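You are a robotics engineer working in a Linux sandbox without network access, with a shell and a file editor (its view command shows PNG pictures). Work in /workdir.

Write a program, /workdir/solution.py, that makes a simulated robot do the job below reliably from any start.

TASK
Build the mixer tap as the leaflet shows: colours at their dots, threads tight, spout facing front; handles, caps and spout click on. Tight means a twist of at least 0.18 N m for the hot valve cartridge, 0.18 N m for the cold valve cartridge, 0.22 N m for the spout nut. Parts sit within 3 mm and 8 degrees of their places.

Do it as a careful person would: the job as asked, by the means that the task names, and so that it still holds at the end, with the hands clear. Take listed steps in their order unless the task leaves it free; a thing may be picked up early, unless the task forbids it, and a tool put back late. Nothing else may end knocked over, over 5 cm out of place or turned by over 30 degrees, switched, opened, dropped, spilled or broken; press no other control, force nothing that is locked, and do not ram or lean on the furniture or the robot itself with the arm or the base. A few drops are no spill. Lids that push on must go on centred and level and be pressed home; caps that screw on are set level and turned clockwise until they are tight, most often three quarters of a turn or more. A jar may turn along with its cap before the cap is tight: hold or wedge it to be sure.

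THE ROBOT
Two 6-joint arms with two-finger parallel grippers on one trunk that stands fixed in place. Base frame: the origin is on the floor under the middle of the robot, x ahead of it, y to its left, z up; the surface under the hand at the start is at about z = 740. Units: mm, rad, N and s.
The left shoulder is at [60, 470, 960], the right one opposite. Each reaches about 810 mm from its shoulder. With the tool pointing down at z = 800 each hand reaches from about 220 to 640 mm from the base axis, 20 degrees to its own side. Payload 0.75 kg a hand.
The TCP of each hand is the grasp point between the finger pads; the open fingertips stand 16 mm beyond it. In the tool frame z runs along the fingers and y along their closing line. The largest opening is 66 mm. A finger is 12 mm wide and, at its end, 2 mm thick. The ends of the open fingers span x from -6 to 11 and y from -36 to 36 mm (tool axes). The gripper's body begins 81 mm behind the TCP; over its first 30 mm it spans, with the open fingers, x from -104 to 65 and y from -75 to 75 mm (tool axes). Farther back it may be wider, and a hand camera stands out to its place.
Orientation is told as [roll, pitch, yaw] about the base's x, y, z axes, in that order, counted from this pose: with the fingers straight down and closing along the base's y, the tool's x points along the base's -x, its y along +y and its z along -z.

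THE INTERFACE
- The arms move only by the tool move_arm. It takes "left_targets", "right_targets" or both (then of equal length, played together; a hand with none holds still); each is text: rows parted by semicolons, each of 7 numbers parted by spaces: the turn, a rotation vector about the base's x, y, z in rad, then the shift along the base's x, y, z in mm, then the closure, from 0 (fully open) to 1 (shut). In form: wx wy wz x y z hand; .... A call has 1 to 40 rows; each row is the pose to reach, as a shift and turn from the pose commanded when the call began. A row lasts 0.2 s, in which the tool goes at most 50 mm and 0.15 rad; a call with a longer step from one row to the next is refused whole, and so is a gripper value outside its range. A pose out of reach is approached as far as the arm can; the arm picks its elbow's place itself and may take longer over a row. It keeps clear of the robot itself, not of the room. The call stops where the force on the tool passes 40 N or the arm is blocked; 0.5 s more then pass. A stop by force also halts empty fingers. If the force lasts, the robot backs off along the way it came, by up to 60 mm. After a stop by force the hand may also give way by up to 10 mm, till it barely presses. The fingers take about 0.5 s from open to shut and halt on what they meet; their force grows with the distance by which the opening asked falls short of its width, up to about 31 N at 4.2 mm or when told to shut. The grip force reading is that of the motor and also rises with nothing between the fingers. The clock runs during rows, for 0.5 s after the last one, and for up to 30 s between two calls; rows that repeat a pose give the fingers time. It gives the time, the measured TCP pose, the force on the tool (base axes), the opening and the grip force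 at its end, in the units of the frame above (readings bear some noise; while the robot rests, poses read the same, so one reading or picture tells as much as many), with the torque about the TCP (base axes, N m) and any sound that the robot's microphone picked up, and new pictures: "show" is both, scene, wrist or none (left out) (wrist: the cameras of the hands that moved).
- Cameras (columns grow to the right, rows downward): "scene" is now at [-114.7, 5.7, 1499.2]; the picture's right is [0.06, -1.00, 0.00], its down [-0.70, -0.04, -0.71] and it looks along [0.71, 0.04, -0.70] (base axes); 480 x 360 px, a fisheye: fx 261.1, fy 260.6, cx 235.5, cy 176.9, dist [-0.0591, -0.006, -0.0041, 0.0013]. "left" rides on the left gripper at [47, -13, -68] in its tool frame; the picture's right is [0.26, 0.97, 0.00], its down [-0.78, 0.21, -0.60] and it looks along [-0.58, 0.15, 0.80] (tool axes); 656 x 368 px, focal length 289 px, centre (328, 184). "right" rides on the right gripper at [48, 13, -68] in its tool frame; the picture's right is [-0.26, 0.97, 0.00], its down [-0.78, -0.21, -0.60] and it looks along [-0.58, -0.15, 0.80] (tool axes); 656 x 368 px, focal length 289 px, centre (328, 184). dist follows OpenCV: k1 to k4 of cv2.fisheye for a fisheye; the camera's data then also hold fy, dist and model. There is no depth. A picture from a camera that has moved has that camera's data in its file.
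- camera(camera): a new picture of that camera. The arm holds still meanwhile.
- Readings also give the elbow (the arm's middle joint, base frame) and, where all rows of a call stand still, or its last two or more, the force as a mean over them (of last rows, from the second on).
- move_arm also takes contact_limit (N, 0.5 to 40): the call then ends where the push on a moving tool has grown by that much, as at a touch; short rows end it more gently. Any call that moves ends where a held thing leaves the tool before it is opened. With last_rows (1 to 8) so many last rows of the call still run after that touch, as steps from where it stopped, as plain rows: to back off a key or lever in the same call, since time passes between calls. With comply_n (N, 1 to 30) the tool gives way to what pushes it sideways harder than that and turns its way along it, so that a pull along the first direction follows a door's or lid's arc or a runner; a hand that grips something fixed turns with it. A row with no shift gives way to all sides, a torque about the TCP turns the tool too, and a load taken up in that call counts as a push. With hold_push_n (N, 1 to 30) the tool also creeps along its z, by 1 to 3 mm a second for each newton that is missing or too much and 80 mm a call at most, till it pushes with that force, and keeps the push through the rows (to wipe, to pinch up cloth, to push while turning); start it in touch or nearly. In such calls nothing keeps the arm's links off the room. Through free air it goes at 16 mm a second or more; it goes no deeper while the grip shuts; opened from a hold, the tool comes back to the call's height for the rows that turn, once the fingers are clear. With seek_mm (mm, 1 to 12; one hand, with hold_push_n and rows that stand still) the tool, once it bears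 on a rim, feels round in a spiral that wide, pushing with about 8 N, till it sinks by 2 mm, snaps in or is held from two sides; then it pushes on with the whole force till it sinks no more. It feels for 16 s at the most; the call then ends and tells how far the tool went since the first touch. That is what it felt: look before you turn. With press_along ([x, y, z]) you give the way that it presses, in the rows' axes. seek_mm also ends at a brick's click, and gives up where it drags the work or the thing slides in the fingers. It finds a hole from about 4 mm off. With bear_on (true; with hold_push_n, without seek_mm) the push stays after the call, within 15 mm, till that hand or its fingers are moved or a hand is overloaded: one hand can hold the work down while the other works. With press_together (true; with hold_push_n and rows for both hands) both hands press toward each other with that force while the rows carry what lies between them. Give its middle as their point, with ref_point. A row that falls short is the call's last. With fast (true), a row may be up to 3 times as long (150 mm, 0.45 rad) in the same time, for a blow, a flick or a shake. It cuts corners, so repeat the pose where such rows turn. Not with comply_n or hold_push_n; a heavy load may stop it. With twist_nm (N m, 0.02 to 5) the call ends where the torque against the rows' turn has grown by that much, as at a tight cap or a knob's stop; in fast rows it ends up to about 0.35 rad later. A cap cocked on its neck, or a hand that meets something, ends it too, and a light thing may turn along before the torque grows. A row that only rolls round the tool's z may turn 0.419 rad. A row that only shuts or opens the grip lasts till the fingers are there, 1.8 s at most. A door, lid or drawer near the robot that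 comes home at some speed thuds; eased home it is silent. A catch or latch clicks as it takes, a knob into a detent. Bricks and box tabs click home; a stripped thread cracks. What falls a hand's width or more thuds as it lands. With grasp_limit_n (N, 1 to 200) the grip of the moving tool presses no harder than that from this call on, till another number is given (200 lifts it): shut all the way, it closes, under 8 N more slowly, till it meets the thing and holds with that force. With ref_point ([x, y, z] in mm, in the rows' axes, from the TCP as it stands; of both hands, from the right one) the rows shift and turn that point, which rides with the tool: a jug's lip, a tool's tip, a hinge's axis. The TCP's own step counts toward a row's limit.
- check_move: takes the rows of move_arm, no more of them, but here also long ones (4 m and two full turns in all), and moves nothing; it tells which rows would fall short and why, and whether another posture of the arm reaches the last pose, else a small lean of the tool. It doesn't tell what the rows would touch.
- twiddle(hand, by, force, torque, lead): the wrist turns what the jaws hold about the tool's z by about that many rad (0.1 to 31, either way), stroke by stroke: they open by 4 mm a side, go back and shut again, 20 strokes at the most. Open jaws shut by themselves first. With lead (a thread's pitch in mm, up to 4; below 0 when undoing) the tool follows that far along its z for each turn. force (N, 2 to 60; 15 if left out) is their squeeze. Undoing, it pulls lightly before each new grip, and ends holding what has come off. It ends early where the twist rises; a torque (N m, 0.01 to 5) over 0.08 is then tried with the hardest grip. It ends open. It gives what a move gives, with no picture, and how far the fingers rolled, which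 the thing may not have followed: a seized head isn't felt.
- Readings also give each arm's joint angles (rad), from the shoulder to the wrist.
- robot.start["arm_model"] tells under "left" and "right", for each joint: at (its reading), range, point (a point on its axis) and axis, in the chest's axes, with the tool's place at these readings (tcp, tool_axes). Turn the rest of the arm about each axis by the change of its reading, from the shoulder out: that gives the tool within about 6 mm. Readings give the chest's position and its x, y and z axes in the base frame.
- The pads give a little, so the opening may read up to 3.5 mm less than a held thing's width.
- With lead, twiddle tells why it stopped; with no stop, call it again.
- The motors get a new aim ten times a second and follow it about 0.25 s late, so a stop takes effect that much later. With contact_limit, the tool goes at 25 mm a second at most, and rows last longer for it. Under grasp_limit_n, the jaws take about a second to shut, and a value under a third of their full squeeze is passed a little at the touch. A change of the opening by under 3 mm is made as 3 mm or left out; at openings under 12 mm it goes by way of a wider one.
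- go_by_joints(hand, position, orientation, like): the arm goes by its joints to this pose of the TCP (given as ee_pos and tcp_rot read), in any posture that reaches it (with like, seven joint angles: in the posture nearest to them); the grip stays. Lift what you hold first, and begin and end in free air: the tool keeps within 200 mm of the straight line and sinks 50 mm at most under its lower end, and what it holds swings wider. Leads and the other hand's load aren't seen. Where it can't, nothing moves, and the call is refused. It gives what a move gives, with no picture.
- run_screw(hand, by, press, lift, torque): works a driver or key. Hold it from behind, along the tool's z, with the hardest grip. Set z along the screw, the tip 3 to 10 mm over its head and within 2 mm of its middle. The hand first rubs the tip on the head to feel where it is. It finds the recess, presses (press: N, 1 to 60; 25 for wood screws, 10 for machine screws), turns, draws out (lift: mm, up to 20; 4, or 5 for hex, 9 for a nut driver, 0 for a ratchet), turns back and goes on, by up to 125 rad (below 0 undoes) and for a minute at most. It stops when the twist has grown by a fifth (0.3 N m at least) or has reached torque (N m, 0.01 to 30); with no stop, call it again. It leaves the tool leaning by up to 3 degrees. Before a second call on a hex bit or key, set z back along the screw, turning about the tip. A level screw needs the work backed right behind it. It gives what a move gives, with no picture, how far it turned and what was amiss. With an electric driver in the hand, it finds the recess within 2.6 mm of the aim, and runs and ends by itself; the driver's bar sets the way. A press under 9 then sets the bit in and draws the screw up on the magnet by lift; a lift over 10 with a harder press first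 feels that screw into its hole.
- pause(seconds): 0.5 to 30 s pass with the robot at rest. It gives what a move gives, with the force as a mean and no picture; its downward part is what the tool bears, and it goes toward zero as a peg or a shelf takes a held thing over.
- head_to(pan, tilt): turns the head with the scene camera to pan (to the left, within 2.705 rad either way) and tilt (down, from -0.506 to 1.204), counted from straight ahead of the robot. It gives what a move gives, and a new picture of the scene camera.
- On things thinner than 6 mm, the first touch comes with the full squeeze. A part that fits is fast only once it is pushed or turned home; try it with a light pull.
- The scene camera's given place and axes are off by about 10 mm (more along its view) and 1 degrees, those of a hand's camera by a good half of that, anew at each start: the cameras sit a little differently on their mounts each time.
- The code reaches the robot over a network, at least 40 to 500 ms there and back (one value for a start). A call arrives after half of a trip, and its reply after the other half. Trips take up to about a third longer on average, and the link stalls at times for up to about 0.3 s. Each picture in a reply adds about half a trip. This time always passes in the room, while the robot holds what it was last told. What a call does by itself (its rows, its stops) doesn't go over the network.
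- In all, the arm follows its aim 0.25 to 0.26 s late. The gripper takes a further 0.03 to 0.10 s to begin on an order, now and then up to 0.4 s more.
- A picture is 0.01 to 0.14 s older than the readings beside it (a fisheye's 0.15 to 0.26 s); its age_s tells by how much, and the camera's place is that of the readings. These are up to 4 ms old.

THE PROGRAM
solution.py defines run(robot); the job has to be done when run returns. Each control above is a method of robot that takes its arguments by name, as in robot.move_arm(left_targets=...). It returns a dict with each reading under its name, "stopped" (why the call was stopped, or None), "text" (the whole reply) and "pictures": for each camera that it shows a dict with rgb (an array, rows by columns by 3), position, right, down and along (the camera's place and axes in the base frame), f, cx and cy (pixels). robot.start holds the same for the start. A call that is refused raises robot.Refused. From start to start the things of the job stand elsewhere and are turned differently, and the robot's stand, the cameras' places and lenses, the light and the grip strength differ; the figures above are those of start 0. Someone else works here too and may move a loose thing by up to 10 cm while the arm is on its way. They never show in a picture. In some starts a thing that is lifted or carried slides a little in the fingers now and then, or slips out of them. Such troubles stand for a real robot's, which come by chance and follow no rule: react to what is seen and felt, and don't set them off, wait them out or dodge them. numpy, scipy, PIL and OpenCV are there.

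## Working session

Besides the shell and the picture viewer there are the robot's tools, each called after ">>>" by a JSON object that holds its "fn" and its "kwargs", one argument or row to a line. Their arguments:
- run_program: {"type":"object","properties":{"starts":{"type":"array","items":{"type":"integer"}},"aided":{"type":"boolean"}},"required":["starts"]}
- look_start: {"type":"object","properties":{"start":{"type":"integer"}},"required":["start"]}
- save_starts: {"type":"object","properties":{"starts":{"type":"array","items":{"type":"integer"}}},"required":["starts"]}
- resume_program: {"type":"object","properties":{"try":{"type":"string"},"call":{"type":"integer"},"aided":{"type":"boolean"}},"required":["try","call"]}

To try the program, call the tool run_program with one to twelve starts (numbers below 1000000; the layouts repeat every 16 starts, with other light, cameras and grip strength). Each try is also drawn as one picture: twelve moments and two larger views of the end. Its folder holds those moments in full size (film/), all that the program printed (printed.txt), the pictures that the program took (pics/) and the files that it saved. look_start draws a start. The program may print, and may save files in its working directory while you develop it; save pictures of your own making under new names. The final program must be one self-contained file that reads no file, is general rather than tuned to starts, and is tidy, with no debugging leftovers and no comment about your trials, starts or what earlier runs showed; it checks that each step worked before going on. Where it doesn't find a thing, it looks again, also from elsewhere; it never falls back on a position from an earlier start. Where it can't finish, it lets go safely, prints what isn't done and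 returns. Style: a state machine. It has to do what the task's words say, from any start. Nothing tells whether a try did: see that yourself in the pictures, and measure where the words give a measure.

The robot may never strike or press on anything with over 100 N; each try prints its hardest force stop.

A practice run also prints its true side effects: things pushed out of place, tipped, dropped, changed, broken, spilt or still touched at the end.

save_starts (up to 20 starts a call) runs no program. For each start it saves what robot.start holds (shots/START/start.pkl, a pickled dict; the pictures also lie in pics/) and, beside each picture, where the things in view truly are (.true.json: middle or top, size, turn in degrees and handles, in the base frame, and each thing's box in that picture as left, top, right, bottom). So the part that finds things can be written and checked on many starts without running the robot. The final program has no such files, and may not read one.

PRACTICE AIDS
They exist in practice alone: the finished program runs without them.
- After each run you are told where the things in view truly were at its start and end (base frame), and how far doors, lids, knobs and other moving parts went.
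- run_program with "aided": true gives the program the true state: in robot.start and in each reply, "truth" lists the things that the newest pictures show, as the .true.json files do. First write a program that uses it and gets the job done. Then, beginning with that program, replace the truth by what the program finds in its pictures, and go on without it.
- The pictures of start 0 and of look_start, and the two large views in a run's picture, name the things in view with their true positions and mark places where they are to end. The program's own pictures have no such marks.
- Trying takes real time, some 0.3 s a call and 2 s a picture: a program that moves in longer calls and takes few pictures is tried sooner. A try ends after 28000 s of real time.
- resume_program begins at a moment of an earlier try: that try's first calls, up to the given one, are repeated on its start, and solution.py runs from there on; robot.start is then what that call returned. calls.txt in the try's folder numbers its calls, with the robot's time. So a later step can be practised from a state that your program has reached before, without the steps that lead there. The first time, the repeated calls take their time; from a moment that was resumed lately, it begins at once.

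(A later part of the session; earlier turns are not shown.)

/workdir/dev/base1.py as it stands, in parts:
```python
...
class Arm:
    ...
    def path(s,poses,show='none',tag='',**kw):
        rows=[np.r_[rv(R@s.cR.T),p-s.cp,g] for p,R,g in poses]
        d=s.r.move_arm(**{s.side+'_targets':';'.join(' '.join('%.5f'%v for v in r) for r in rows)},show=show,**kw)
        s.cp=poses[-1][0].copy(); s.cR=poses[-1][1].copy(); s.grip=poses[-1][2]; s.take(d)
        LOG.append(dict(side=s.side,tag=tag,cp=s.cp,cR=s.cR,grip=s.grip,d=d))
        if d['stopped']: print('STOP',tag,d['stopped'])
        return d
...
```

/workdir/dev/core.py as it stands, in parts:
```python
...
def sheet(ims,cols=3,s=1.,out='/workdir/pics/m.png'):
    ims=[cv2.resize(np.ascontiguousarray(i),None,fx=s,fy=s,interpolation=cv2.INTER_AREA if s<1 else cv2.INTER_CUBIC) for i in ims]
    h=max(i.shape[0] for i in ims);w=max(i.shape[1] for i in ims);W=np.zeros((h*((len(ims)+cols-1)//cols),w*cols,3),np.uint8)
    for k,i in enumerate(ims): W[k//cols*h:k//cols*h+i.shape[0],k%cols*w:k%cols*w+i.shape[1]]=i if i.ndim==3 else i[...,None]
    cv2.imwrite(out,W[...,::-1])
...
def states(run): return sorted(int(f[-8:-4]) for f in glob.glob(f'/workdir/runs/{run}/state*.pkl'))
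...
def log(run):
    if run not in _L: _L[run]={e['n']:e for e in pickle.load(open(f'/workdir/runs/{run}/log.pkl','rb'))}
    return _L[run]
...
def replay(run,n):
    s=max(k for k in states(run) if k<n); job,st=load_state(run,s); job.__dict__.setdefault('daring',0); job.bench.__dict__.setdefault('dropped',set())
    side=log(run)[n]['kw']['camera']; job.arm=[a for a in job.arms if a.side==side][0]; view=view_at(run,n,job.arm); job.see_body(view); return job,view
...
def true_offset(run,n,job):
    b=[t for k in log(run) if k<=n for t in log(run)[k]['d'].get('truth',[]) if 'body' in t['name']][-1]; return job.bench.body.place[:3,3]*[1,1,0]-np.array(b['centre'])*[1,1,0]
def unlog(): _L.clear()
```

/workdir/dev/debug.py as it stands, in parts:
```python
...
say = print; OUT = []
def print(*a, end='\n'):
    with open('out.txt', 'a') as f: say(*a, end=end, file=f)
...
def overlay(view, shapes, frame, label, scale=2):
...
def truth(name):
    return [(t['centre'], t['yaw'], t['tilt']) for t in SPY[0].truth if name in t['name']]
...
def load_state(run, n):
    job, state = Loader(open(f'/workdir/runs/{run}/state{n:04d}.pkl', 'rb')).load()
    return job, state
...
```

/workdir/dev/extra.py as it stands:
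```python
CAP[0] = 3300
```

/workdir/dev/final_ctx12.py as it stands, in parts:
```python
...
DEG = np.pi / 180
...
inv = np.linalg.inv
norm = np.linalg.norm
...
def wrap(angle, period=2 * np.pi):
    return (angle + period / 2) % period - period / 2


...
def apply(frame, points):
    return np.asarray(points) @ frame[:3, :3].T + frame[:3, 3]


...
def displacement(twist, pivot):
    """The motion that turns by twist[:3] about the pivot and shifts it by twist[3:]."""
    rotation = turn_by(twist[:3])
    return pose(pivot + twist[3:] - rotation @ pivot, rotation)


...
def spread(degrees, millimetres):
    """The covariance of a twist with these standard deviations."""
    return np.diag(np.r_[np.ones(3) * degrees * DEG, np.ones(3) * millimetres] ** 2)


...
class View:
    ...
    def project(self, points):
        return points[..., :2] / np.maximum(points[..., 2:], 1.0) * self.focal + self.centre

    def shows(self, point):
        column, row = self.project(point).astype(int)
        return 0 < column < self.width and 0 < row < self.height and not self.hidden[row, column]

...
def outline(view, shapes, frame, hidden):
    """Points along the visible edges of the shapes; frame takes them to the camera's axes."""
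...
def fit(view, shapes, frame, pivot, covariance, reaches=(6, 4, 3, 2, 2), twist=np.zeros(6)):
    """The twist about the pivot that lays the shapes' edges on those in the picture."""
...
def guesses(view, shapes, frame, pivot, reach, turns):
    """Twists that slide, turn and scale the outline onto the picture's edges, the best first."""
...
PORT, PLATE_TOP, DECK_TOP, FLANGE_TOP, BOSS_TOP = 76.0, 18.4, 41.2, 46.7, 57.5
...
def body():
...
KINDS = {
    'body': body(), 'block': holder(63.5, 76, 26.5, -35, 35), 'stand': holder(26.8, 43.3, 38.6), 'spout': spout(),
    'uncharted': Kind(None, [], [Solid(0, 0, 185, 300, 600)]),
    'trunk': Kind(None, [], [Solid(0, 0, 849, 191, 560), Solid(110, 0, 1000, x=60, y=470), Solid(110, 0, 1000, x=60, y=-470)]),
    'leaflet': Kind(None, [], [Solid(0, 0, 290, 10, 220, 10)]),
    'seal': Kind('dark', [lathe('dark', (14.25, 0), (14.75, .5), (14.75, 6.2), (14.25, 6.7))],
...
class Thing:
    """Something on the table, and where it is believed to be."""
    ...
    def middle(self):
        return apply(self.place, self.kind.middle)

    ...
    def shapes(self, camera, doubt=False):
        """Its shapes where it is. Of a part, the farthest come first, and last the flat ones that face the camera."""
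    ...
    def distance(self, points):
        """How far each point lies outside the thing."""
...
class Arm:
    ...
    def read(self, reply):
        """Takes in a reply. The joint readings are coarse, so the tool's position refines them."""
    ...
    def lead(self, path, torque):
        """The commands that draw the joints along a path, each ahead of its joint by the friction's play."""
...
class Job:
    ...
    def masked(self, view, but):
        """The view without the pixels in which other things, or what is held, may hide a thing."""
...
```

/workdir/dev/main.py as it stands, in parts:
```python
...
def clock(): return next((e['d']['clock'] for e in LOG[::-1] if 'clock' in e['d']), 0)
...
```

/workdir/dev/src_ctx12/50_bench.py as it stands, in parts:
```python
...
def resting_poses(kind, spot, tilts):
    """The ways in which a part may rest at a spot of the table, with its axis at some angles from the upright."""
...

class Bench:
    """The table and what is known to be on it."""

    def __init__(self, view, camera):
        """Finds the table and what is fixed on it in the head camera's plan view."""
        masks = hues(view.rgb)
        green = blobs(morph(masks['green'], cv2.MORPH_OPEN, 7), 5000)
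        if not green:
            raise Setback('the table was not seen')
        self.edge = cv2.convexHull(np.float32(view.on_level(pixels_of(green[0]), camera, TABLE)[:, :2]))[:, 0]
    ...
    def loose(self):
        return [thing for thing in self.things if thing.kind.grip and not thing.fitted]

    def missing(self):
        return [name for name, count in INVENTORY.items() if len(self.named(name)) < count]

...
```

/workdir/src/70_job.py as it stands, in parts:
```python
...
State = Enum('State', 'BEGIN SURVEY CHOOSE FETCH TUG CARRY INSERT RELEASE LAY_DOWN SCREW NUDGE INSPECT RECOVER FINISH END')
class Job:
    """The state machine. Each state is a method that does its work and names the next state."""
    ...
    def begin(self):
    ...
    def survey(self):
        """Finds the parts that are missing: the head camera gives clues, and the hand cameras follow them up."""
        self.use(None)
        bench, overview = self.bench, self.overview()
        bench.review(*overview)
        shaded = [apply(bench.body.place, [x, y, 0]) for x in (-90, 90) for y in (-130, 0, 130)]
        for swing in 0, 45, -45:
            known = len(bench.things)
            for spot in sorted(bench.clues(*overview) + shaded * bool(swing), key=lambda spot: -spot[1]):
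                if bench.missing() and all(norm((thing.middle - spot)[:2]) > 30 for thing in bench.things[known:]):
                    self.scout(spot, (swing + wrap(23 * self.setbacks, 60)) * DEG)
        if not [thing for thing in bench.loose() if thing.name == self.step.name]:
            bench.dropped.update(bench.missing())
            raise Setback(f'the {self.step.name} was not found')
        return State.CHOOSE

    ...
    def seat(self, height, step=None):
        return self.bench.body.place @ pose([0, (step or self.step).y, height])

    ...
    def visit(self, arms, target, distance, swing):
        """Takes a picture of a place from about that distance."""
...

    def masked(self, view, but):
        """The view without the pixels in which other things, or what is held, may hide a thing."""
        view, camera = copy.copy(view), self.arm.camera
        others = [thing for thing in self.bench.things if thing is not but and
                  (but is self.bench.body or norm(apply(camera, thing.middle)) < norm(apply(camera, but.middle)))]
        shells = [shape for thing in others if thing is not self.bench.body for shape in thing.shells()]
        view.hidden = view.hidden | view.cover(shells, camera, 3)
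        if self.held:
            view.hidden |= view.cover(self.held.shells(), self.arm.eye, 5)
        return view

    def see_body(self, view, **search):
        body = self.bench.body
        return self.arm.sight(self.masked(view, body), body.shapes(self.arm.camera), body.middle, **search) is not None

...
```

View /workdir/pics/m3.png

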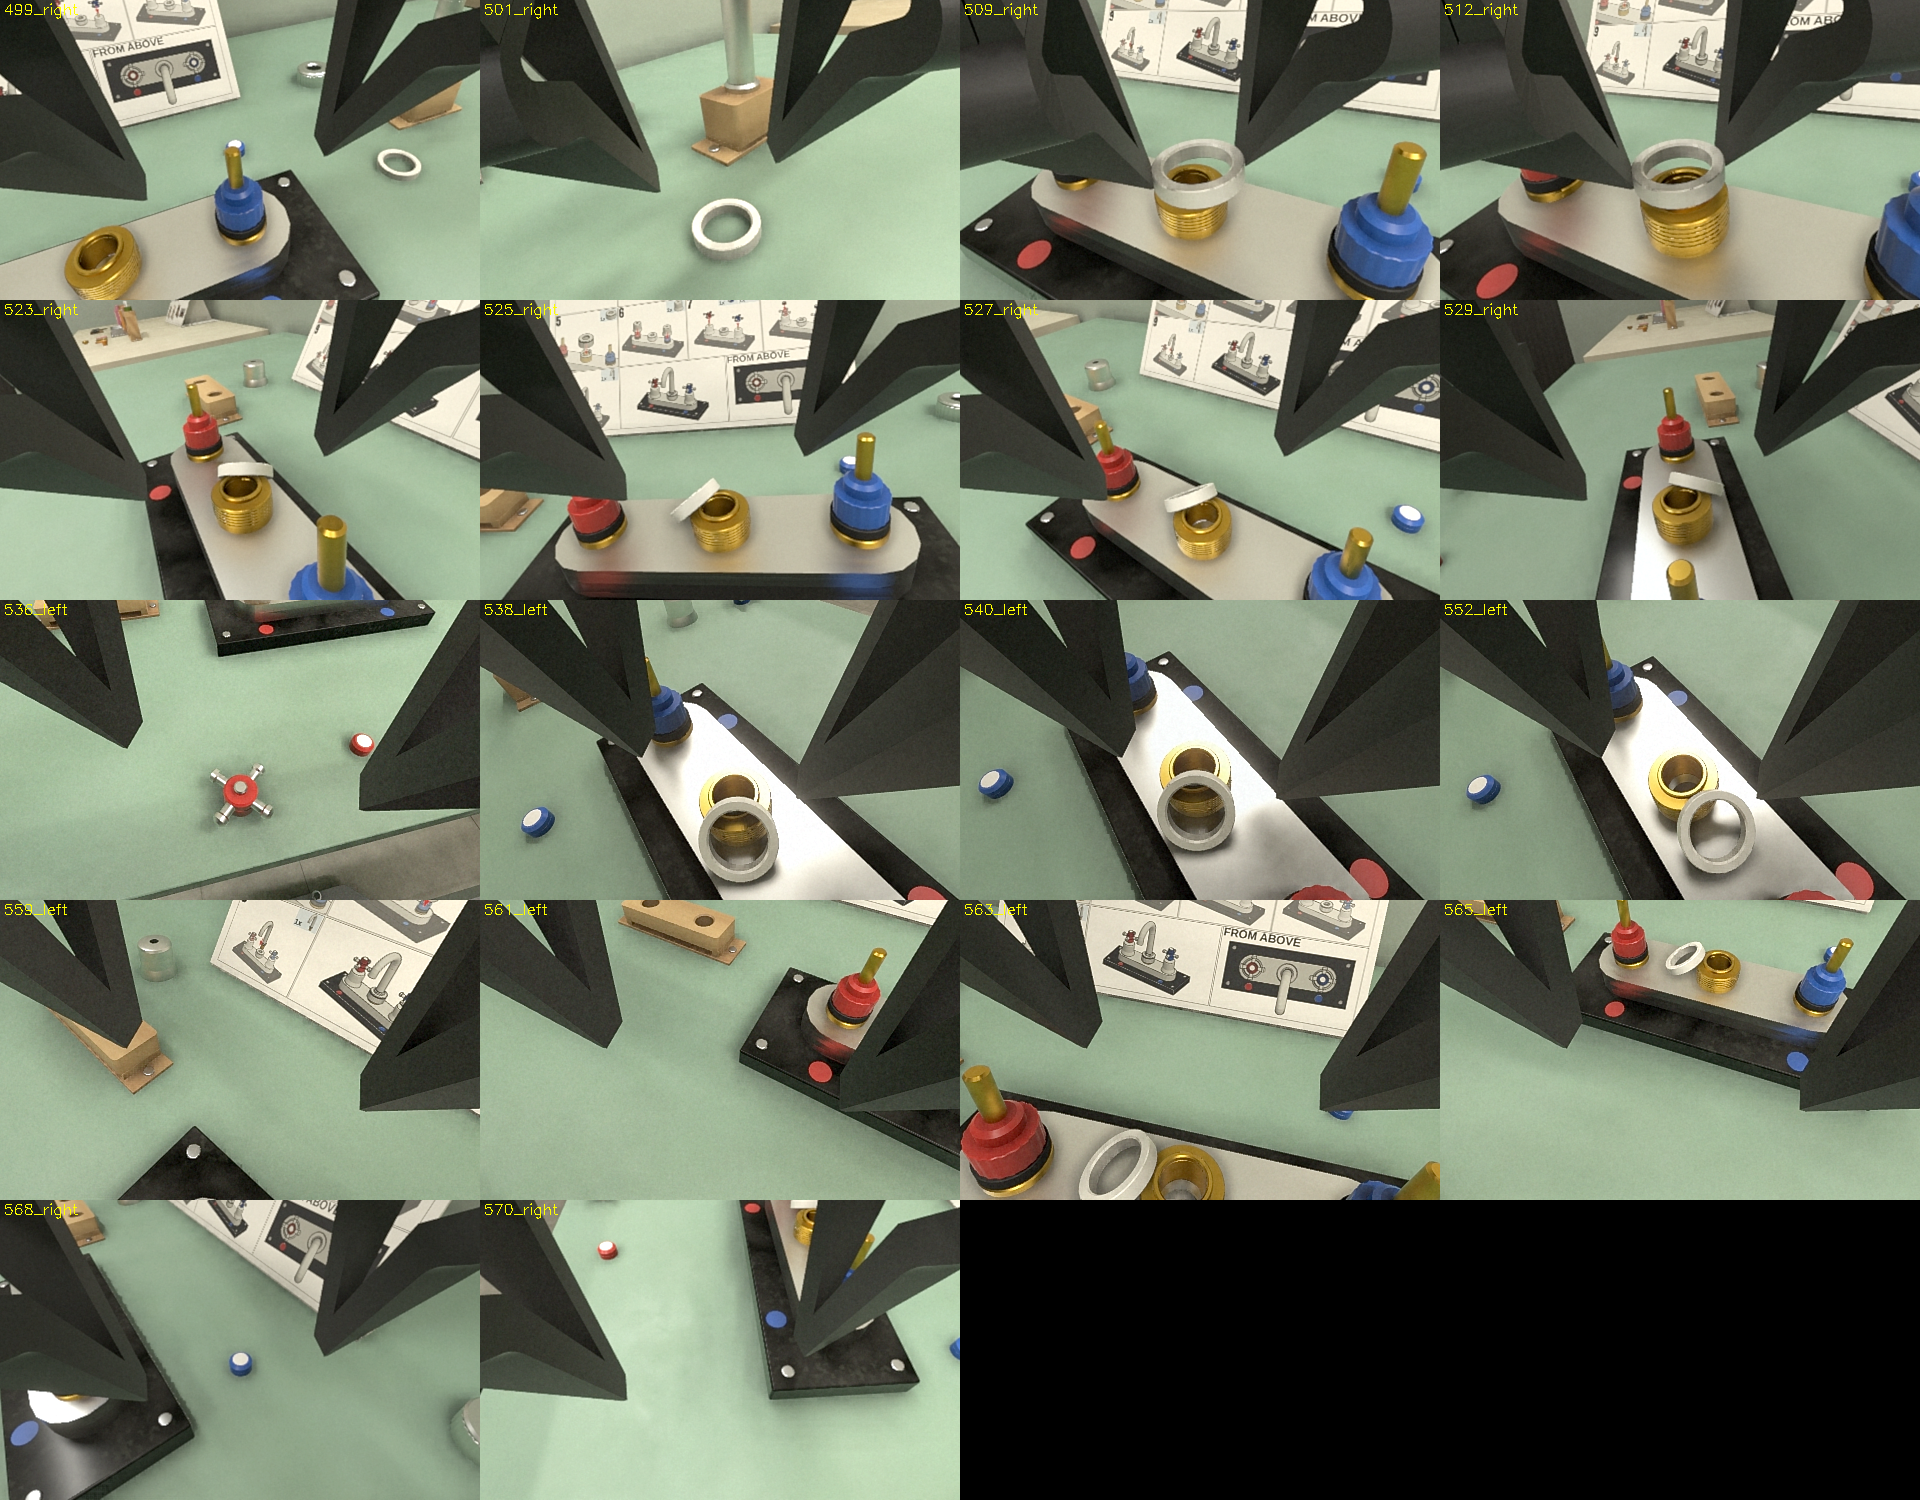

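```bash
cd /workdir; for d in runs/0[5-8]*; do f=$d/out.txt; [ -f $f ] || f=$d/printed.txt; a=$(grep -ac "was not found" $f); b=$(grep -ac "does not sit\|is not on the tap" $f); c=$(grep -ac "left the tool\|left the fingers" $f); if [ $a -gt 1 -o $b -gt 0 ]; then echo "$(basename $d) notfound $a sit $b slips $c: $(grep -a 'was not found\|does not sit\|is not on the tap' $f | sed 's/.*: the //' | sort | uniq -c | tr -s ' \n' ' ')"; fi; done; cat dev/main.py dev/cases.py; cat dev/x_drop2.py; sed -n 1,200p dev/debug.py
```

```text
050_start32 notfound 14 sit 0 slips 4:  14 blue cartridge was not found 
050_start33 notfound 10 sit 0 slips 0:  10 blue cartridge was not found 
050_start35 notfound 15 sit 0 slips 0:  15 red cartridge was not found 
051_start38 notfound 0 sit 1 slips 0:  1 seal does not sit on the tap 
053_start50 notfound 0 sit 1 slips 0:  1 seal does not sit on the tap 
061_start77 notfound 14 sit 0 slips 0:  14 blue handle was not found 
061_start78 notfound 11 sit 0 slips 0:  11 gland ring was not found 
061_start79 notfound 11 sit 0 slips 2:  11 spout was not found 
061_start84 notfound 2 sit 0 slips 0:  2 spout was not found 
061_start85 notfound 11 sit 0 slips 2:  11 gland ring was not found 
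062_start89 notfound 13 sit 0 slips 2:  13 blue handle was not found 
062_start91 notfound 9 sit 16 slips 0:  3 red cartridge does not sit on the tap 9 red cartridge was not found 1 seal does not sit on the tap 12 shroud does not sit on the tap 
062_start93 notfound 14 sit 0 slips 0:  14 shroud was not found 
062_start96 notfound 13 sit 0 slips 0:  13 shroud was not found 
077_start114 notfound 0 sit 1 slips 2:  1 seal does not sit on the tap 
081_start162 notfound 12 sit 1 slips 0:  1 gland ring does not sit on the tap 12 gland ring was not found 
def hl(T):
    z = T[:3, 2]; h = bearing(np.cross(T[:3, 1], UP)); return f'h{h / DEG:.0f} l{np.arcsin(z @ [np.cos(h), np.sin(h), 0]) / DEG:.0f}'
def clock(): return next((e['d']['clock'] for e in LOG[::-1] if 'clock' in e['d']), 0)
T0 = time.time(); CAP = [2400]; JOB = [None]; STOP = [None]; VERB = [0]
def wrap_state(name):
    f = getattr(Job, name)
    def g(self):
        JOB[0] = self
        if 'rescue' not in self.__dict__ and name in ('choose', 'fetch', 'carry', 'insert', 'screw', 'inspect', 'recover', 'survey'):
            for a in self.arms: a.reply = {k: v for k, v in a.reply.items() if k != 'pictures'}
            if not os.path.exists(f'state{SPY[0].n:04d}.pkl'): save_state((self, name))
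        if name != 'finish' and time.time() - T0 > CAP[0]: say('REAL TIME CAP'); return State.END
        if STOP[0] and STOP[0](self, name): return State.FINISH if name != 'finish' else f(self)
        print(f'[{SPY[0].n}] t={clock():.0f} {name.upper()}', self.steps[0].name if self.steps else '')
        t = time.process_time(); r = f(self)
        if name == 'choose' and self.move and self.move.arm:
            m = self.move; print(f'    plan {m.arm.side} {m.cost:.1f} at {m.thing.middle.round()} pick {hl(m.pick)} put {hl(m.put)} to {(m.put if m.target is None else m.target)[:3, 3].round()}{" TUG" * (m.target is None)} cpu {time.process_time() - t:.1f}')
        if name == 'inspect' and SPY[0].truth: print('    truth', [(t['name'], t['centre'], t['tilt'], t['yaw']) for t in SPY[0].truth if self.move.thing.name.split()[-1] in t['name']])
        return r
    setattr(Job, name, g)
_measure = Job.measure
def measure(self, part):
    e = _measure(self, part); print('    measured', part.name, e if e is None else (np.round(e[:3] / DEG, 1), np.round(e[3:], 1))); return e
Job.measure = measure
for _s in State:
    if _s != State.END: wrap_state(_s.name.lower())
def wrap_arm(name):
    f = getattr(Arm, name)
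    def g(self, *a, **k):
        r = f(self, *a, **k); job = JOB[0]; txt = ''
        if name == 'press': txt = str(self.snapped)
        if name in ('come', 'sink', 'settle'): txt = f'miss {self.miss(a[0], a[1]).round(1)} a{norm(turn_of(self.tool @ inv(a[0]))) / DEG:.1f}'
        if name == 'bear': txt = f'F{a[2]}'
        if job.held and job.move.fits: P = inv(job.seat(0)) @ self.tool @ job.held.place; txt = (txt if name in ('bear', 'press') else '') + f' foot {P[:3, 3].round(1)} tilt {np.arccos(P[2, 2]) / DEG:.1f}'
        if sys._getframe(1).f_code.co_name == 'screw' and not VERB[0]:
            if name == 'come': print(f'\n  [{SPY[0].n}] stroke z{self.miss(a[0], a[1])[2]:.1f}', end=' ')
            if name == 'bear': m = self.miss(a[0][-1], a[1]); print(f'{self.twist * 100:.0f}' + (f'(xy{norm(m[:2]):.1f})' if norm(m[:2]) > 1.5 else '') + (f'(z{m[2]:.1f})' if abs(m[2]) > 1.2 else ''), end=' ')
        elif name == 'close': print(f'  [{SPY[0].n}] close w', self.width)
        elif name != 'settle' or sys._getframe(1).f_code.co_name != 'come':
            print(f'  [{SPY[0].n}] {name}', txt, *(('lag', np.round((self.command - self.q) * 1e3).astype(int).tolist(), 'F', self.reply[self.side + '_wrist_force'], 'w', self.width) if VERB[0] else ()))
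        return r
    setattr(Arm, name, g)
for _n in 'come', 'settle', 'sink', 'press', 'bear', 'close': wrap_arm(_n)
def main(r):
    if RESUME:
        job, state = load_state(*RESUME); job.robot = r; r.n = RESUME[1]
        for a in job.arms: a.robot = r
        state = State[state.upper()]
    else: job, state = Job(r), State.BEGIN
    try: job.run(state)
    finally: say('left', [s.name for s in job.steps], 'clock', round(clock()))
exec(open('/workdir/dev/core.py').read())
C=[]
for a in sys.argv[1:]:
    run,n=a.split(':'); L=log(run); n=int(n); C.append((run,n,[L[k]['d']['clock'] for k in sorted(L) if k<=n and 'clock' in L[k]['d']][-1])); unlog()
open('/workdir/dev/extra.py','w').write(f'CASES = {C}\n'+open('/workdir/dev/x_res.py').read()); say(C)
CAP[0] = 4500
RNG = [None]; PLAN = {}; 
def tr(name): return [(t['centre'], t['tilt'], t['yaw']) for t in SPY[0].truth if name.split()[-1] in t['name']]
_carry = Job.carry
def carry(self):
    if RNG[0] is None:
        RNG[0] = np.random.default_rng(int(abs(self.bench.body.place[0, 3]) * 1000))
        for names in DROPS: PLAN[int(RNG[0].choice(names))] = RNG[0].uniform(*SPAN)
    k = 13 - len(self.steps)
    if k not in PLAN: return _carry(self)
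    arm = self.arm; path = self.planner().way(arm, peering(arm, self.aim(self.step.clear + 22)), apply(self.held.place, self.held.kind.corners))
    tools = [arm.tool] + [arm.tool_at(q) for q in path]; far = np.cumsum([norm(a[:3, 3] - b[:3, 3]) for a, b in zip(tools, tools[1:])])
    want = PLAN.pop(k) * min(far[-1], FAR); qs = [arm.q] + path; i = int(np.searchsorted(far, want)); lo = far[i - 1] if i else 0
    arm.follow(path[:i] + [qs[i] + (qs[i + 1] - qs[i]) * (want - lo) / (far[i] - lo + 1e-6)])
    at = apply(arm.tool, self.held.middle) - self.bench.body.place[:3, 3]
    arm.set_fingers(min(arm.width + 14, OPENING)); arm.set_fingers(0); self.robot.camera(camera='scene')
    say(f'DROP [{SPY[0].n}]', self.step.name, 'at', at.round()); print(f'  [{SPY[0].n}] DROP', self.step.name, at.round(), tr(self.step.name))
    raise Setback('test drop')
Job.carry = carry
_finish = Job.finish
def finish(self):
    if self.steps and not self.held and len(self.steps) > 1:
        name = self.step.name; say(f'GAVE UP [{SPY[0].n}]', name); self.steps.pop(0)
        if 'handle' in name: self.steps = [s._replace(y=s.y) for s in self.steps if s.name != name.replace('handle', 'cap')]
        self.start_step(); return State.CHOOSE
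    return _finish(self)
Job.finish = finish
DROPS = [[4], [8, 9], [10, 11], [12]]; SPAN = (0, 1); FAR = 220
# ---- dev layer
import pickle, os, time, sys, base64, zlib
np.set_printoptions(precision=2, suppress=True, linewidth=200)
LOG = []; KEEP = True
say = print; OUT = []
def print(*a, end='\n'):
    with open('out.txt', 'a') as f: say(*a, end=end, file=f)
SHOTS = []; FITS = []
class Spy:
    def __init__(s, robot, n=0):
        s.__dict__.update(r=robot, start=robot.start, n=n, truth={}, Refused=robot.Refused)
    def __getattr__(s, name):
        if name.startswith('__'): raise AttributeError(name)
        def call(**kw):
            d = getattr(s.r, name)(**kw); s.n += 1
            LOG.append(dict(n=s.n, name=name, kw=kw, d={**d, 'text': d['text'][:300] if name != 'camera' else '', 'pictures': {c: {**p, 'rgb': cv2.imencode('.png', p['rgb'])[1] if KEEP else None} for c, p in (d.get('pictures') or {}).items()}}))
            for l in d['text'].split('\n'):
                if l and not l.startswith(('left_', 'right_', 'chest', 'head pan', 'truth', 'clock', 'picture', 'taken', 'left joints', 'right joints', 'stops so far')): print(f'  [{s.n}] ~~', l[:300])
            if d.get('truth'): s.truth = d['truth']
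            return d
        return call
    def __reduce__(s): return (int, (s.n,))
def overlay(view, shapes, frame, label, scale=2):
    im = cv2.resize((255 * (view.rgb.clip(0, 255) / 255) ** .8).astype(np.uint8), None, fx=scale, fy=scale, interpolation=cv2.INTER_CUBIC)
    e = outline(view, shapes, frame, view.hidden) if shapes else None
    if e is not None:
        off, g = find_edges(view, e, 2)
        for p, o, gg in zip(e.pixels, off, g):
            cv2.circle(im, tuple(np.round(((p + .5) * scale - .5) * 8).astype(int).tolist()), 8, (0, 255, 0) if abs(o) < 1.2 and gg > 3 else (255, 0, 255), -1, cv2.LINE_AA, 3)
    im = np.ascontiguousarray(im[::-1, ::-1]); cv2.putText(im, label, (4, 20), 0, .7, (255, 255, 0), 2)
    return im
SPY = [None]
def snap(view, shapes, frame, label):
    n = SPY[0].n if SPY[0] else 0; k = sum(s == n for s in SHOTS); SHOTS.append(n)
    cv2.imwrite(f'o{n:04d}_{k}.jpg', overlay(view, shapes, frame, f'{n} {label}')[..., ::-1], [1, 88])
_locate = locate
QUIET = [0]
def locate(view, shapes, frame, pivot, covariance, *a, **k):
    m = _locate(view, shapes, frame, pivot, covariance, *a, **k)
    if QUIET[0]: return m
    fr = sys._getframe(1); fr = fr.f_back if fr.f_code.co_name == 'sight' else fr
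    if fr.f_code.co_name in ('see_part', 'see_held', 'measure'):
        part = fr.f_locals['part']; arm = fr.f_locals['self'].arm
        FITS.append(dict(n=SPY[0].n, side=arm.side, gain=arm.gain, name=part.name, ctx=fr.f_code.co_name, share=m.share, hidden=zlib.compress(np.packbits(view.hidden).tobytes()), focal=view.focal, centre=view.centre,
                         prior=frame @ part.place, fit=frame @ displacement(m.twist, pivot) @ part.place, frame=frame, width=arm.width))
    txt = f'{m.share:.2f} {m.count:.0f} r{np.round(m.twist[:3] / DEG, 1)} t{np.round(m.twist[3:], 1)}'
    if VERBOSE: print(f'  [{SPY[0].n}] fit', sys._getframe(2 if sys._getframe(1).f_code.co_name == 'sight' else 1).f_code.co_name, txt)
    snap(view, shapes, frame @ displacement(m.twist, pivot), txt)
    return m
_discover = Bench.discover
def discover(self, view, camera, *a, **k):
    QUIET[0] = 1; before = list(self.things); t = time.process_time()
    try: _discover(self, view, camera, *a, **k)
    finally: QUIET[0] = 0
    new = [t for t in self.things if t not in before]
    print(f'  [{SPY[0].n}] found', [(t.name, t.middle.round().tolist()) for t in new], round(time.process_time() - t, 1))
DISC = []
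if 'core' not in __name__: Bench.discover = discover
VERBOSE = True
def dump():
    pickle.dump(LOG, open('log.pkl', 'wb')); pickle.dump(FITS, open('fits.pkl', 'wb'))
def save_state(state):
    pickle.dump(state, open(f'state{SPY[0].n:04d}.pkl', 'wb'))
def truth(name):
    return [(t['centre'], t['yaw'], t['tilt']) for t in SPY[0].truth if name in t['name']]
def register():
    import types
    m = types.ModuleType(__name__); m.__dict__.update(globals()); sys.modules[__name__] = m
class Loader(pickle.Unpickler):
    def find_class(s, m, n):
        return globals()[n] if n in globals() and not m.startswith(('numpy', 'builtins', 'scipy')) else super().find_class(m, n)
def load_state(run, n):
    job, state = Loader(open(f'/workdir/runs/{run}/state{n:04d}.pkl', 'rb')).load()
    return job, state
Kind.__reduce__ = lambda k: (kind_named, ([n for n in KINDS if KINDS[n] is k][0],))
def kind_named(n): return KINDS[n]
def run(robot):
    register(); r = SPY[0] = Spy(robot); t = time.time()
    try: main(r)
    finally: dump(); say('real', round(time.time() - t), 'cpu', round(time.process_time()), 'calls', r.n)
def rx(a):
    c, s = np.cos(a), np.sin(a)
    return np.array([[1, 0, 0], [0, c, -s], [0, s, c]])
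```

```bash
cd /workdir; cat > dev/t126.py <<'E'
exec(open('/workdir/dev/core.py').read())
import re
for d in sorted(glob.glob('/workdir/runs/06[12]_*')):
    run=os.path.basename(d); txt=open(d+'/out.txt',errors='ignore').read(); L=log(run); S=states(run); job,_=load_state(run,S[0]); B=job.bench.body.place
    for m in re.finditer(r'\[(\d+)\] DROP ([a-z ]+) \[',txt):
        n,name=int(m[1]),m[2]; key=name.split()[-1]; hot={'red':'hot','blue':'cold'}.get(name.split()[0],'')
        found=None
        for k in range(n,n+40):
            for t in L.get(k,{'d':{}})['d'].get('truth') or []:
                if key in t['name'] and hot in t['name'] and not (key=='shroud' and abs(t['centre'][2]-801)<1): found=found or (k,apply(inv(B),t['centre']).round(),t['tilt'])
        on=found and abs(found[1][0])<62 and abs(found[1][1])<142
        if on or not found: say(run,n,name,found)
    unlog()
E
python3 dev/t126.py; grep -ac DROP runs/06[12]_*/out.txt | awk -F: '{s+=$2} END {print s}'; cat dev/core.py dev/x_res.py
```

```text
061_start78 428 gland ring (428, array([-39.,  73.,  23.]), 0)
061_start79 1203 spout (1203, array([-4.,  4., 58.]), 0)
061_start80 872 spout (872, array([-10., -18.,  58.]), 0)
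061_start81 851 spout (851, array([ -0., -14.,  58.]), 0)
061_start82 1154 spout (1154, array([-1., -6., 58.]), 0)
061_start84 857 spout (857, array([  1., -17.,  58.]), 0)
061_start85 501 gland ring (501, array([-46., -34.,  45.]), 0)
061_start86 1253 spout (1253, array([ 4.,  2., 58.]), 0)
061_start87 987 spout (987, array([-26., -23.,  58.]), 0)
061_start88 824 spout (824, array([-20.,   5.,  58.]), 0)
85
import glob,pickle,sys,os,json
exec(''.join(open(f).read() for f in sorted(glob.glob('/workdir/src/[0-9]*.py'))))
exec(open('/workdir/dev/debug.py').read()); locate=_locate;Bench.discover=_discover; print=say
from scipy.spatial import cKDTree
def sheet(ims,cols=3,s=1.,out='/workdir/pics/m.png'):
    ims=[cv2.resize(np.ascontiguousarray(i),None,fx=s,fy=s,interpolation=cv2.INTER_AREA if s<1 else cv2.INTER_CUBIC) for i in ims]
    h=max(i.shape[0] for i in ims);w=max(i.shape[1] for i in ims);W=np.zeros((h*((len(ims)+cols-1)//cols),w*cols,3),np.uint8)
    for k,i in enumerate(ims): W[k//cols*h:k//cols*h+i.shape[0],k%cols*w:k%cols*w+i.shape[1]]=i if i.ndim==3 else i[...,None]
    cv2.imwrite(out,W[...,::-1])
def crop(view,shapes,cam,centre,half,scale=3,label=''):
    im=overlay(view,shapes,cam,'',scale); p=view.project(apply(cam,centre)); x,y=((np.array([view.width,view.height])-p)*scale).astype(int); H=half*scale
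    im=np.pad(im,((H,H),(H,H),(0,0))); x=np.clip(x,0,im.shape[1]-2*H); y=np.clip(y,0,im.shape[0]-2*H); im=np.ascontiguousarray(im[y:y+2*H,x:x+2*H]); cv2.putText(im,label,(3,14),0,.5,(255,255,0),1); return im
def bundle(par,free,views,cams,scene,reaches,cam_sd=(.15,.7),sd={},pivot=None):
    """views: list of View; cams: list of frames; scene(par,i)->shapes"""
    par=dict(par);p0=dict(par);n=len(free);tw=np.zeros((len(views),6));piv=np.array(pivot,float)
    for reach in reaches:
        N=n+6*len(views);Hs=np.zeros((N,N));g=np.zeros(N);stats=[]
        for i,v in enumerate(views):
            cam=cams[i]@displacement(tw[i],piv);S=scene(par,i);e=outline(v,S,cam,v.hidden)
            if e is None: continue
            off,sh=find_edges(v,e,reach);P=np.vstack([s.points for s in S]);idx=cKDTree(P).query(e.points)[1]
            seen=apply(cam,e.points);pull=(np.c_[e.normals,-(e.normals*seen[:,:2]).sum(1)/seen[:,2]]*v.focal/seen[:,2:])@cam[:3,:3]
            J=np.zeros((len(off),N))
            for k,f in enumerate(free): J[:,k]=((np.vstack([s.points for s in scene({**par,f:par[f]+.01},i)])-P)[idx]*pull).sum(1)/.01
            J[:,n+6*i:n+6*i+6]=np.c_[np.cross(e.points-piv,pull),pull]
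            w=e.weights*np.clip((sh-2)/5,0,1)/(1+(off/(.4*reach))**2)**2/.64;Hs+=J.T*w@J;g+=J.T@(w*off);stats.append(np.average((abs(off)<1.2)&(sh>3),weights=e.weights))
        pr=np.r_[[1/sd.get(f,3)**2 for f in free],np.tile(np.r_[[1/(cam_sd[0]*DEG)**2]*3,[1/cam_sd[1]**2]*3],len(views))]
        x=np.r_[[(par[f]-p0[f])*(f in sd) for f in free],tw.ravel()];st=np.linalg.solve(Hs+np.diag(pr),g-pr*x)
        for k,f in enumerate(free): par[f]+=st[k]
        tw+=st[n:].reshape(-1,6)
    C=np.sqrt(np.diag(inv(Hs+np.diag(pr))));print(' '.join(f'{f}={par[f]:.2f}({C[k]:.2f})' for k,f in enumerate(free)));print('share',np.array(stats));
    return par,[c@displacement(t,piv) for c,t in zip(cams,tw)]
def mkview(rgb,eye=None,width=66):
    v=View(rgb,FOCAL[0],[327.5,183.5])
    if eye is not None: v.hidden=v.cover(finger_shapes(width,60),eye,4)
    return v
FOCAL=[289.]
def states(run): return sorted(int(f[-8:-4]) for f in glob.glob(f'/workdir/runs/{run}/state*.pkl'))
_L={}
def log(run):
    if run not in _L: _L[run]={e['n']:e for e in pickle.load(open(f'/workdir/runs/{run}/log.pkl','rb'))}
    return _L[run]
def view_at(run,n,arm):
    L=log(run); m=max(k for k in L if k<n and 'left_width' in L[k]['d']); arm.read(L[m]['d'])
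    class R:
        def camera(s,camera):
            p=dict(L[n]['d']['pictures'][camera]); p['rgb']=cv2.imdecode(p['rgb'],1); return dict(pictures={camera:p})
    arm.robot=R(); return arm.look()
def hl(T):
    z = T[:3, 2]; h = bearing(np.cross(T[:3, 1], UP)); return f'h{h / DEG:.0f} l{np.arcsin(z @ [np.cos(h), np.sin(h), 0]) / DEG:.0f}'
def samples(name,*files):
    S=[s for f in files for s in pickle.load(open(f'/workdir/dev/{f}.pkl','rb')) if name in s['name']]
    for s in S:
        v=s['view']=View(s['rgb'],s['focal'],s['centre']); v.hidden=np.unpackbits(s['hidden']).reshape(v.height,v.width)>0
    return S
def bundle2(par,S,cams,scene,reaches,sd={},pivot=(0,0,10),fixed=()):
    par=dict(par);p0=dict(par);free=[f for f in par if f not in fixed];n=len(free);tw=np.zeros((len(S),6));piv=np.array(pivot,float)
    SD=dict(see_part=[.2,.2,8,2,2,.4],see_held=[1.5,1.5,8,1,1,1],inspect=[.3,.3,8,.5,.5,.4],measure=[.3,.3,8,.5,.5,.4])
    for reach in reaches:
        N=n+6*len(S);Hs=np.zeros((N,N));g=np.zeros(N);stats=[]
        for i,s in enumerate(S):
            v=s['view'];cam=cams[i]@displacement(tw[i],piv);sh_=scene(par,s,cam);e=outline(v,sh_,cam,v.hidden)
            if e is None: stats.append(0);continue
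            off,sh=find_edges(v,e,reach);P=np.vstack([x.points for x in sh_]);idx=cKDTree(P).query(e.points)[1]
            seen=apply(cam,e.points);pull=(np.c_[e.normals,-(e.normals*seen[:,:2]).sum(1)/seen[:,2]]*v.focal/seen[:,2:])@cam[:3,:3]
            J=np.zeros((len(off),N))
            for k,f in enumerate(free): J[:,k]=((np.vstack([x.points for x in scene({**par,f:par[f]+.01},s,cam)])-P)[idx]*pull).sum(1)/.01
            J[:,n+6*i:n+6*i+6]=np.c_[np.cross(e.points-piv,pull),pull]
            w=e.weights*np.clip((sh-2)/5,0,1)/(1+(off/(.4*reach))**2)**2/.64;Hs+=J.T*w@J;g+=J.T@(w*off);stats.append(np.average((abs(off)<1.2)&(sh>3),weights=e.weights))
        pr=np.r_[[1/sd.get(f,3)**2 for f in free],np.concatenate([1/(np.array(SD[s['ctx']])*[DEG,DEG,DEG,1,1,1])**2 for s in S])]
        x=np.r_[[(par[f]-p0[f])*(f in sd) for f in free],tw.ravel()];st=np.linalg.solve(Hs+np.diag(pr),g-pr*x)
        for k,f in enumerate(free): par[f]+=st[k]
        tw+=st[n:].reshape(-1,6)
    C=np.sqrt(np.diag(inv(Hs+np.diag(pr))));say(' '.join(f'{f}={par[f]:.2f}({C[k]:.2f})' for k,f in enumerate(free)));say('share',np.array(stats));
    return par,[c@displacement(t,piv) for c,t in zip(cams,tw)],tw
def zoom(s,shapes,cam,centre,mm,px=260,label=''):
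    v=s['view']; half=int(mm*v.focal/apply(cam,centre)[2]); k=max(2,int(np.ceil(px/2/half)))
    return cv2.resize(crop(v,shapes,cam,centre,half,k,''),(px,px),interpolation=cv2.INTER_AREA)

def fits(name,*runs):
    S=[]
    for run in [os.path.basename(r) for p in runs for r in sorted(glob.glob(f'/workdir/runs/{p}*'))]:
        if not os.path.exists(f'/workdir/runs/{run}/fits.pkl'): continue
        for s in pickle.load(open(f'/workdir/runs/{run}/fits.pkl','rb')):
            if name not in s['name']: continue
            rgb=cv2.imdecode(log(run)[s['n']]['d']['pictures'][s['side']]['rgb'],1); v=s['view']=View(rgb*s['gain'],s['focal'],s['centre'])
            v.hidden=np.unpackbits(np.frombuffer(zlib.decompress(s['hidden']),np.uint8)).reshape(v.height,v.width)>0; s['run']=run; S.append(s)
        _L.clear()
    return S
def replay(run,n):
    s=max(k for k in states(run) if k<n); job,st=load_state(run,s); job.__dict__.setdefault('daring',0); job.bench.__dict__.setdefault('dropped',set())
    side=log(run)[n]['kw']['camera']; job.arm=[a for a in job.arms if a.side==side][0]; view=view_at(run,n,job.arm); job.see_body(view); return job,view
def true_parts(run,n,word): return [t for t in log(run)[n]['d']['truth'] if word in t['name']]
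def true_offset(run,n,job):
    b=[t for k in log(run) if k<=n for t in log(run)[k]['d'].get('truth',[]) if 'body' in t['name']][-1]; return job.bench.body.place[:3,3]*[1,1,0]-np.array(b['centre'])*[1,1,0]
def unlog(): _L.clear()
CAP[0] = 3000
_main = main
def main(r):
    global RESUME
    RESUME = min(CASES, key=lambda c: abs(c[2] - r.start['clock']))[:2]
    first = []
    def stop(job, name):
        first.append(len(job.steps))
        return len(job.steps) < first[0] or name == 'screw'
    STOP[0] = stop
    _main(r)
```

```bash
cd /workdir; cp -r src dev/src_ctx13; python3 - <<'E'
p='src/50_bench.py'; s=open(p).read()
s=s.replace('''class Bench:
''','''def triangulate(views, thing):
    """Fits a thing to several views at once. Tells how well they bear out its outline on average."""
    for reach, slack in (8, 10), (6, 10), (4, 5), (3, 3), (2, 2), (2, .3):
        matches = [fit(view, thing.shapes(camera, True), camera, thing.middle, spread(2 * slack, slack), (reach,))
                   for view, camera in views]
        twist = np.linalg.solve(sum(match.information for match in matches),
                                sum(match.information @ match.twist for match in matches))
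        thing.place = displacement(twist, thing.middle) @ thing.place
    return np.mean([match.share * min(match.count / 30, 1) for match in matches])


class Bench:
''')
s=s.rstrip('\n')+'''

    def comb(self, views, name):
        """Adds a missing part if several views show it lying on the tap's body, where its colour does not give it away."""
        leads = []
        for (view, camera), x, y in product(views, (-42, -14, 14, 42), range(-126, 127, 28)):
            spot = apply(self.body.place, [x, y, DECK_TOP if abs(x) < 28 and abs(y) < 105 else PLATE_TOP])
            for place in resting_poses(KINDS[name], spot, (0, 40))[::3] if view.shows(apply(camera, spot)) else ():
                thing = Thing(name, place)
                for guess in guesses(view, thing.shapes(camera), camera, thing.middle, 22, (0,))[:1]:
                    match = fit(view, thing.shapes(camera, True), camera, thing.middle, spread(20, 10), twist=guess)
                    leads.append((match.share * match.count, displacement(match.twist, thing.middle) @ place))
        things = [Thing(name, place) for _, place in sorted(leads, key=lambda lead: -lead[0])[:40]]
        scores = [triangulate(views, thing) for thing in things]
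        return things, scores, leads
'''
open(p,'w').write(s)
E
cat > dev/t127.py <<'E'
exec(open('/workdir/dev/core.py').read())
run,n0,name=sys.argv[1],int(sys.argv[2]),'gland ring'
L=log(run); V=[]
for n in sorted(L):
    if n0<n<n0+110 and L[n]['name']=='camera' and L[n]['kw']['camera']!='scene':
        job,view=replay(run,n); c=job.arm.camera; T=[t for k in range(n0,n0+110) for t in L[k]['d'].get('truth') or [] if 'gland' in t['name']][0]
        p=np.array(T['centre'])+true_offset(run,n,job)
        if view.shows(apply(c,p)) and norm(apply(c,p))<300: V.append((job.masked(view,job.bench.body),c)); say(n,norm(apply(c,p)).round(),view.project(apply(c,p)).round())
say(T['centre'],p)
V=V[:3]; t=time.time(); things,scores,leads=job.bench.comb(V,name); say(len(leads),time.time()-t)
for k in np.argsort(scores)[::-1][:12]: say(k,round(scores[k],2),(things[k].middle-p).round(1),things[k].place[:3,2])
best=things[int(np.argmax(scores))]
sheet([overlay(v,best.shapes(c,True),c,'',1) for v,c in V],3,1,f'/workdir/pics/m{run[-2:]}.png')
E
(timeout 400 python3 dev/t127.py 061_start78 428 > /tmp/o0 2>&1 & timeout 400 python3 dev/t127.py 061_start85 501 > /tmp/o1 2>&1; wait); cat /tmp/o0 /tmp/o1
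```

```text
Traceback (most recent call last):
  File "/workdir/dev/t127.py", line 7, in <module>
    p=np.array(T['centre'])+true_offset(run,n,job)
                            ~~~~~~~~~~~^^^^^^^^^^^
  File "<string>", line 95, in true_offset
IndexError: list index out of range
Traceback (most recent call last):
  File "/workdir/dev/t127.py", line 7, in <module>
    p=np.array(T['centre'])+true_offset(run,n,job)
                            ~~~~~~~~~~~^^^^^^^^^^^
  File "<string>", line 95, in true_offset
IndexError: list index out of range
```

```bash
cd /workdir; sed -i "s/+true_offset(run,n,job)/+np.r_[wrap(job.bench.body.place[:2,3]-[40,0],50),0]/" dev/t127.py
(timeout 400 python3 dev/t127.py 061_start78 428 > /tmp/o0 2>&1 & timeout 400 python3 dev/t127.py 061_start85 501 > /tmp/o1 2>&1; wait); cat /tmp/o0 /tmp/o1
```

```text
439 198.0 [277. 173.]
443 238.0 [645.  68.]
445 221.0 [344. 238.]
454 200.0 [1. 3.]
456 196.0 [388. 163.]
461 193.0 [498.  90.]
474 155.0 [258.  35.]
476 241.0 [628.  86.]
478 220.0 [293. 235.]
489 200.0 [362. 182.]
511 201.0 [292. 183.]
517 220.0 [374. 232.]
525 205.0 [308. 182.]
529 185.0 [503.  47.]
[436.0, -60.0, 763.0] [420.94 -43.3  763.  ]
306 11.664763689041138
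4 0.98 [-0.8 -0.6  0.8] [-0.02 -0.01  1.  ]
11 0.97 [-0.8 -0.6  0.8] [-0.02 -0.01  1.  ]
15 0.96 [-0.7 -0.6  0.8] [-0.02 -0.01  1.  ]
6 0.96 [-0.7 -0.6  0.8] [-0.02 -0.01  1.  ]
3 0.66 [-1.1 -0.6  1.4] [-0.03  0.04  1.  ]
24 0.51 [ 1.   3.1 -2.9] [ 0.01 -0.03  1.  ]
14 0.44 [-3.7  0.9  1.3] [-0.18  0.12  0.98]
39 0.44 [-5.3  1.6  0.7] [ 0.31 -0.08  0.95]
23 0.43 [ 1.6 -0.6  3.1] [-0.04 -0.11  0.99]
33 0.42 [ 1.3  4.3 -1.4] [ 0.04 -0.27  0.96]
13 0.42 [-4.8  1.3  2.6] [-0.15  0.19  0.97]
28 0.37 [ 5.2 -3.3 -3.8] [-0.21  0.06  0.98]
522 182.0 [216. 184.]
540 265.0 [230. 310.]
544 190.0 [384. 215.]
546 157.0 [65. 24.]
548 163.0 [604.  27.]
577 190.0 [280. 220.]
594 267.0 [362. 319.]
600 181.0 [83. 86.]
[467.0, 72.0, 785.0] [490.08  77.04 785.  ]
492 17.38200569152832
31 1.0 [-0.4  0.4  0.4] [0.   0.02 1.  ]
9 0.99 [-0.7  0.6  0.8] [-0.01  0.    1.  ]
3 0.99 [-0.7  0.6  0.8] [-0.01  0.    1.  ]
0 0.99 [-0.7  0.6  0.8] [-0.01  0.    1.  ]
8 0.99 [-0.7  0.6  0.8] [-0.01  0.    1.  ]
23 0.99 [-0.7  0.6  0.8] [-0.01  0.    1.  ]
2 0.99 [-0.7  0.6  0.8] [-0.01  0.    1.  ]
32 0.64 [-0.1 -0.6  0.6] [ 0.02 -0.11  0.99]
10 0.61 [ 2.5 -2.8 -2.6] [-0.01 -0.06  1.  ]
28 0.56 [-0.  -2.1  0.3] [0.   0.2  0.98]
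30 0.55 [ 2.9 -5.6 -3.7] [0.04 0.4  0.92]
1 0.54 [  2.9  72.3 -17.7] [ 0.81 -0.01  0.59]
```

```bash
cd /workdir; python3 - <<'E'
p='src/50_bench.py'; s=open(p).read()
i=s.index('    def comb(self'); s=s[:i]+'''    def comb(self, views, name):
        """Adds a missing part that several views show lying on the tap's body, where no colour gives it away."""
        kind, leads = KINDS[name], []
        for (view, camera), x, y in product(views, (-42, -14, 14, 42), range(-126, 127, 28)):
            spot = apply(self.body.place, [x, y, DECK_TOP if abs(x) < 28 and abs(y) < 105 else PLATE_TOP])
            places = resting_poses(kind, spot, kind.tilts[:1]) + resting_poses(kind, spot, [40])[::3]
            for thing in [Thing(name, place) for place in places if view.shows(apply(camera, spot))]:
                for guess in guesses(view, thing.shapes(camera), camera, thing.middle, 22, (0,))[:1]:
                    match = fit(view, thing.shapes(camera, True), camera, thing.middle, spread(20, 10), twist=guess)
                    leads.append((match.share * match.count, displacement(match.twist, thing.middle) @ thing.place))
        best, found = .75, []
        for _, place in sorted(leads, key=lambda lead: -lead[0])[:40]:
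            thing = Thing(name, place)
            score = triangulate(views, thing)
            if score > best and self.body.distance(thing.middle[None]) > 1:
                best, found = score, [thing]
        self.things += found
'''
s=s.replace('''    """Fits a thing to several views at once. Tells how well they bear out its outline on average."""''','''    """Fits a thing to several views at once, and tells how well the best three of them bear out its outline."""''')
s=s.replace("    return np.mean([match.share * min(match.count / 30, 1) for match in matches])","    return sum(sorted(match.share * min(match.count / 30, 1) for match in matches)[-3:]) / 3")
open(p,'w').write(s)
p='src/70_job.py'; s=open(p).read()
s=s.replace('''        if not [thing for thing in bench.loose() if thing.name == self.step.name]:
''','''        if self.step.name in bench.dropped & set(bench.missing()) - {'spout'}:
            self.search_body()
        if not [thing for thing in bench.loose() if thing.name == self.step.name]:
''')
s=s.replace('''    def masked(self, view, but):''','''    def search_body(self):
        """Looks for the step's part on the tap's body itself."""
        body, views = self.bench.body, []
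        for y, swing in product((PORT, 0, -PORT), np.array([30, -30]) + wrap(23 * self.setbacks, 40)):
            view = self.visit(self.arms, apply(body.place, [0, y, DECK_TOP]), 190, swing * DEG)
            if self.see_body(view):
                views.append((self.masked(view, body), self.arm.camera))
        self.bench.comb(views, self.step.name)

    def masked(self, view, but):''')
open(p,'w').write(s)
E
python3 - <<'E'
a={1,2};b={2,3};print(2 in a & b - {3})
E
cat > dev/extra.py <<'E'
CAP[0] = 2000
_comb = Bench.comb
def comb(self, views, name):
    n = len(self.things); t = time.process_time(); _comb(self, views, name)
    print('  comb', len(views), [(x.middle.round(1), x.place[:3, 2], triangulate(views, Thing(name, x.place))) for x in self.things[n:]], round(time.process_time() - t), truth(name.split()[-1]))
Bench.comb = comb
def main(r):
    job = Job(r); job.begin(); b = job.bench
    for step in job.steps[:4]:
        t = Thing(step.name, job.seat(step.home, step)); t.fitted = True; b.things.append(t)
    del job.steps[:4]; job.setbacks = 3; b.dropped.add('gland ring')
    STOP[0] = lambda job, name: len(job.steps) < 9
    try: job.run(State.SURVEY)
    finally: say('left', [s.name for s in job.steps], 'clock', round(clock()))
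E
dev/b.sh; sed -n '455,500p' runs/081_start162/calls.txt | tr '\n' ';'; ls runs/081_start162/pics | grep json | sed -n '1p'; grep -c camera runs/081_start162/calls.txt; awk '$4=="head_to"' runs/081_start162/calls.txt | head -6
```

```text
True
2072 solution.py
455 905.1 s move_arm;456 907.1 s move_arm;457 908.6 s move_arm;458 913.8 s move_arm;459 913.9 s camera;460 915.4 s move_arm;461 916.9 s move_arm;462 917.0 s camera;463 918.3 s move_arm;464 919.4 s move_arm;465 920.4 s move_arm;466 921.5 s move_arm;467 922.7 s move_arm;468 924.4 s move_arm;469 925.6 s move_arm;470 927.5 s move_arm;471 929.8 s move_arm;472 930.0 s camera;473 934.0 s move_arm;474 934.1 s camera;475 937.0 s move_arm;476 937.1 s camera;477 940.5 s move_arm;478 940.7 s camera;479 942.6 s move_arm;480 943.7 s move_arm;481 946.2 s move_arm;482 953.9 s move_arm;483 955.1 s head_to;484 961.5 s move_arm;485 961.7 s camera;486 968.2 s move_arm;487 968.4 s camera;488 970.5 s move_arm;489 970.7 s camera;490 972.3 s move_arm;491 973.6 s move_arm;492 974.9 s move_arm;493 978.9 s move_arm;494 980.3 s move_arm;495 981.5 s move_arm;496 984.0 s move_arm;497 992.5 s move_arm;498 993.7 s head_to;499 1003.1 s move_arm;500 1004.3 s move_arm;000_left.json
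208
3 7.7 s head_to
30 67.3 s head_to
483 955.1 s head_to
498 993.7 s head_to
506 1019.6 s head_to
539 1112.5 s head_to
```

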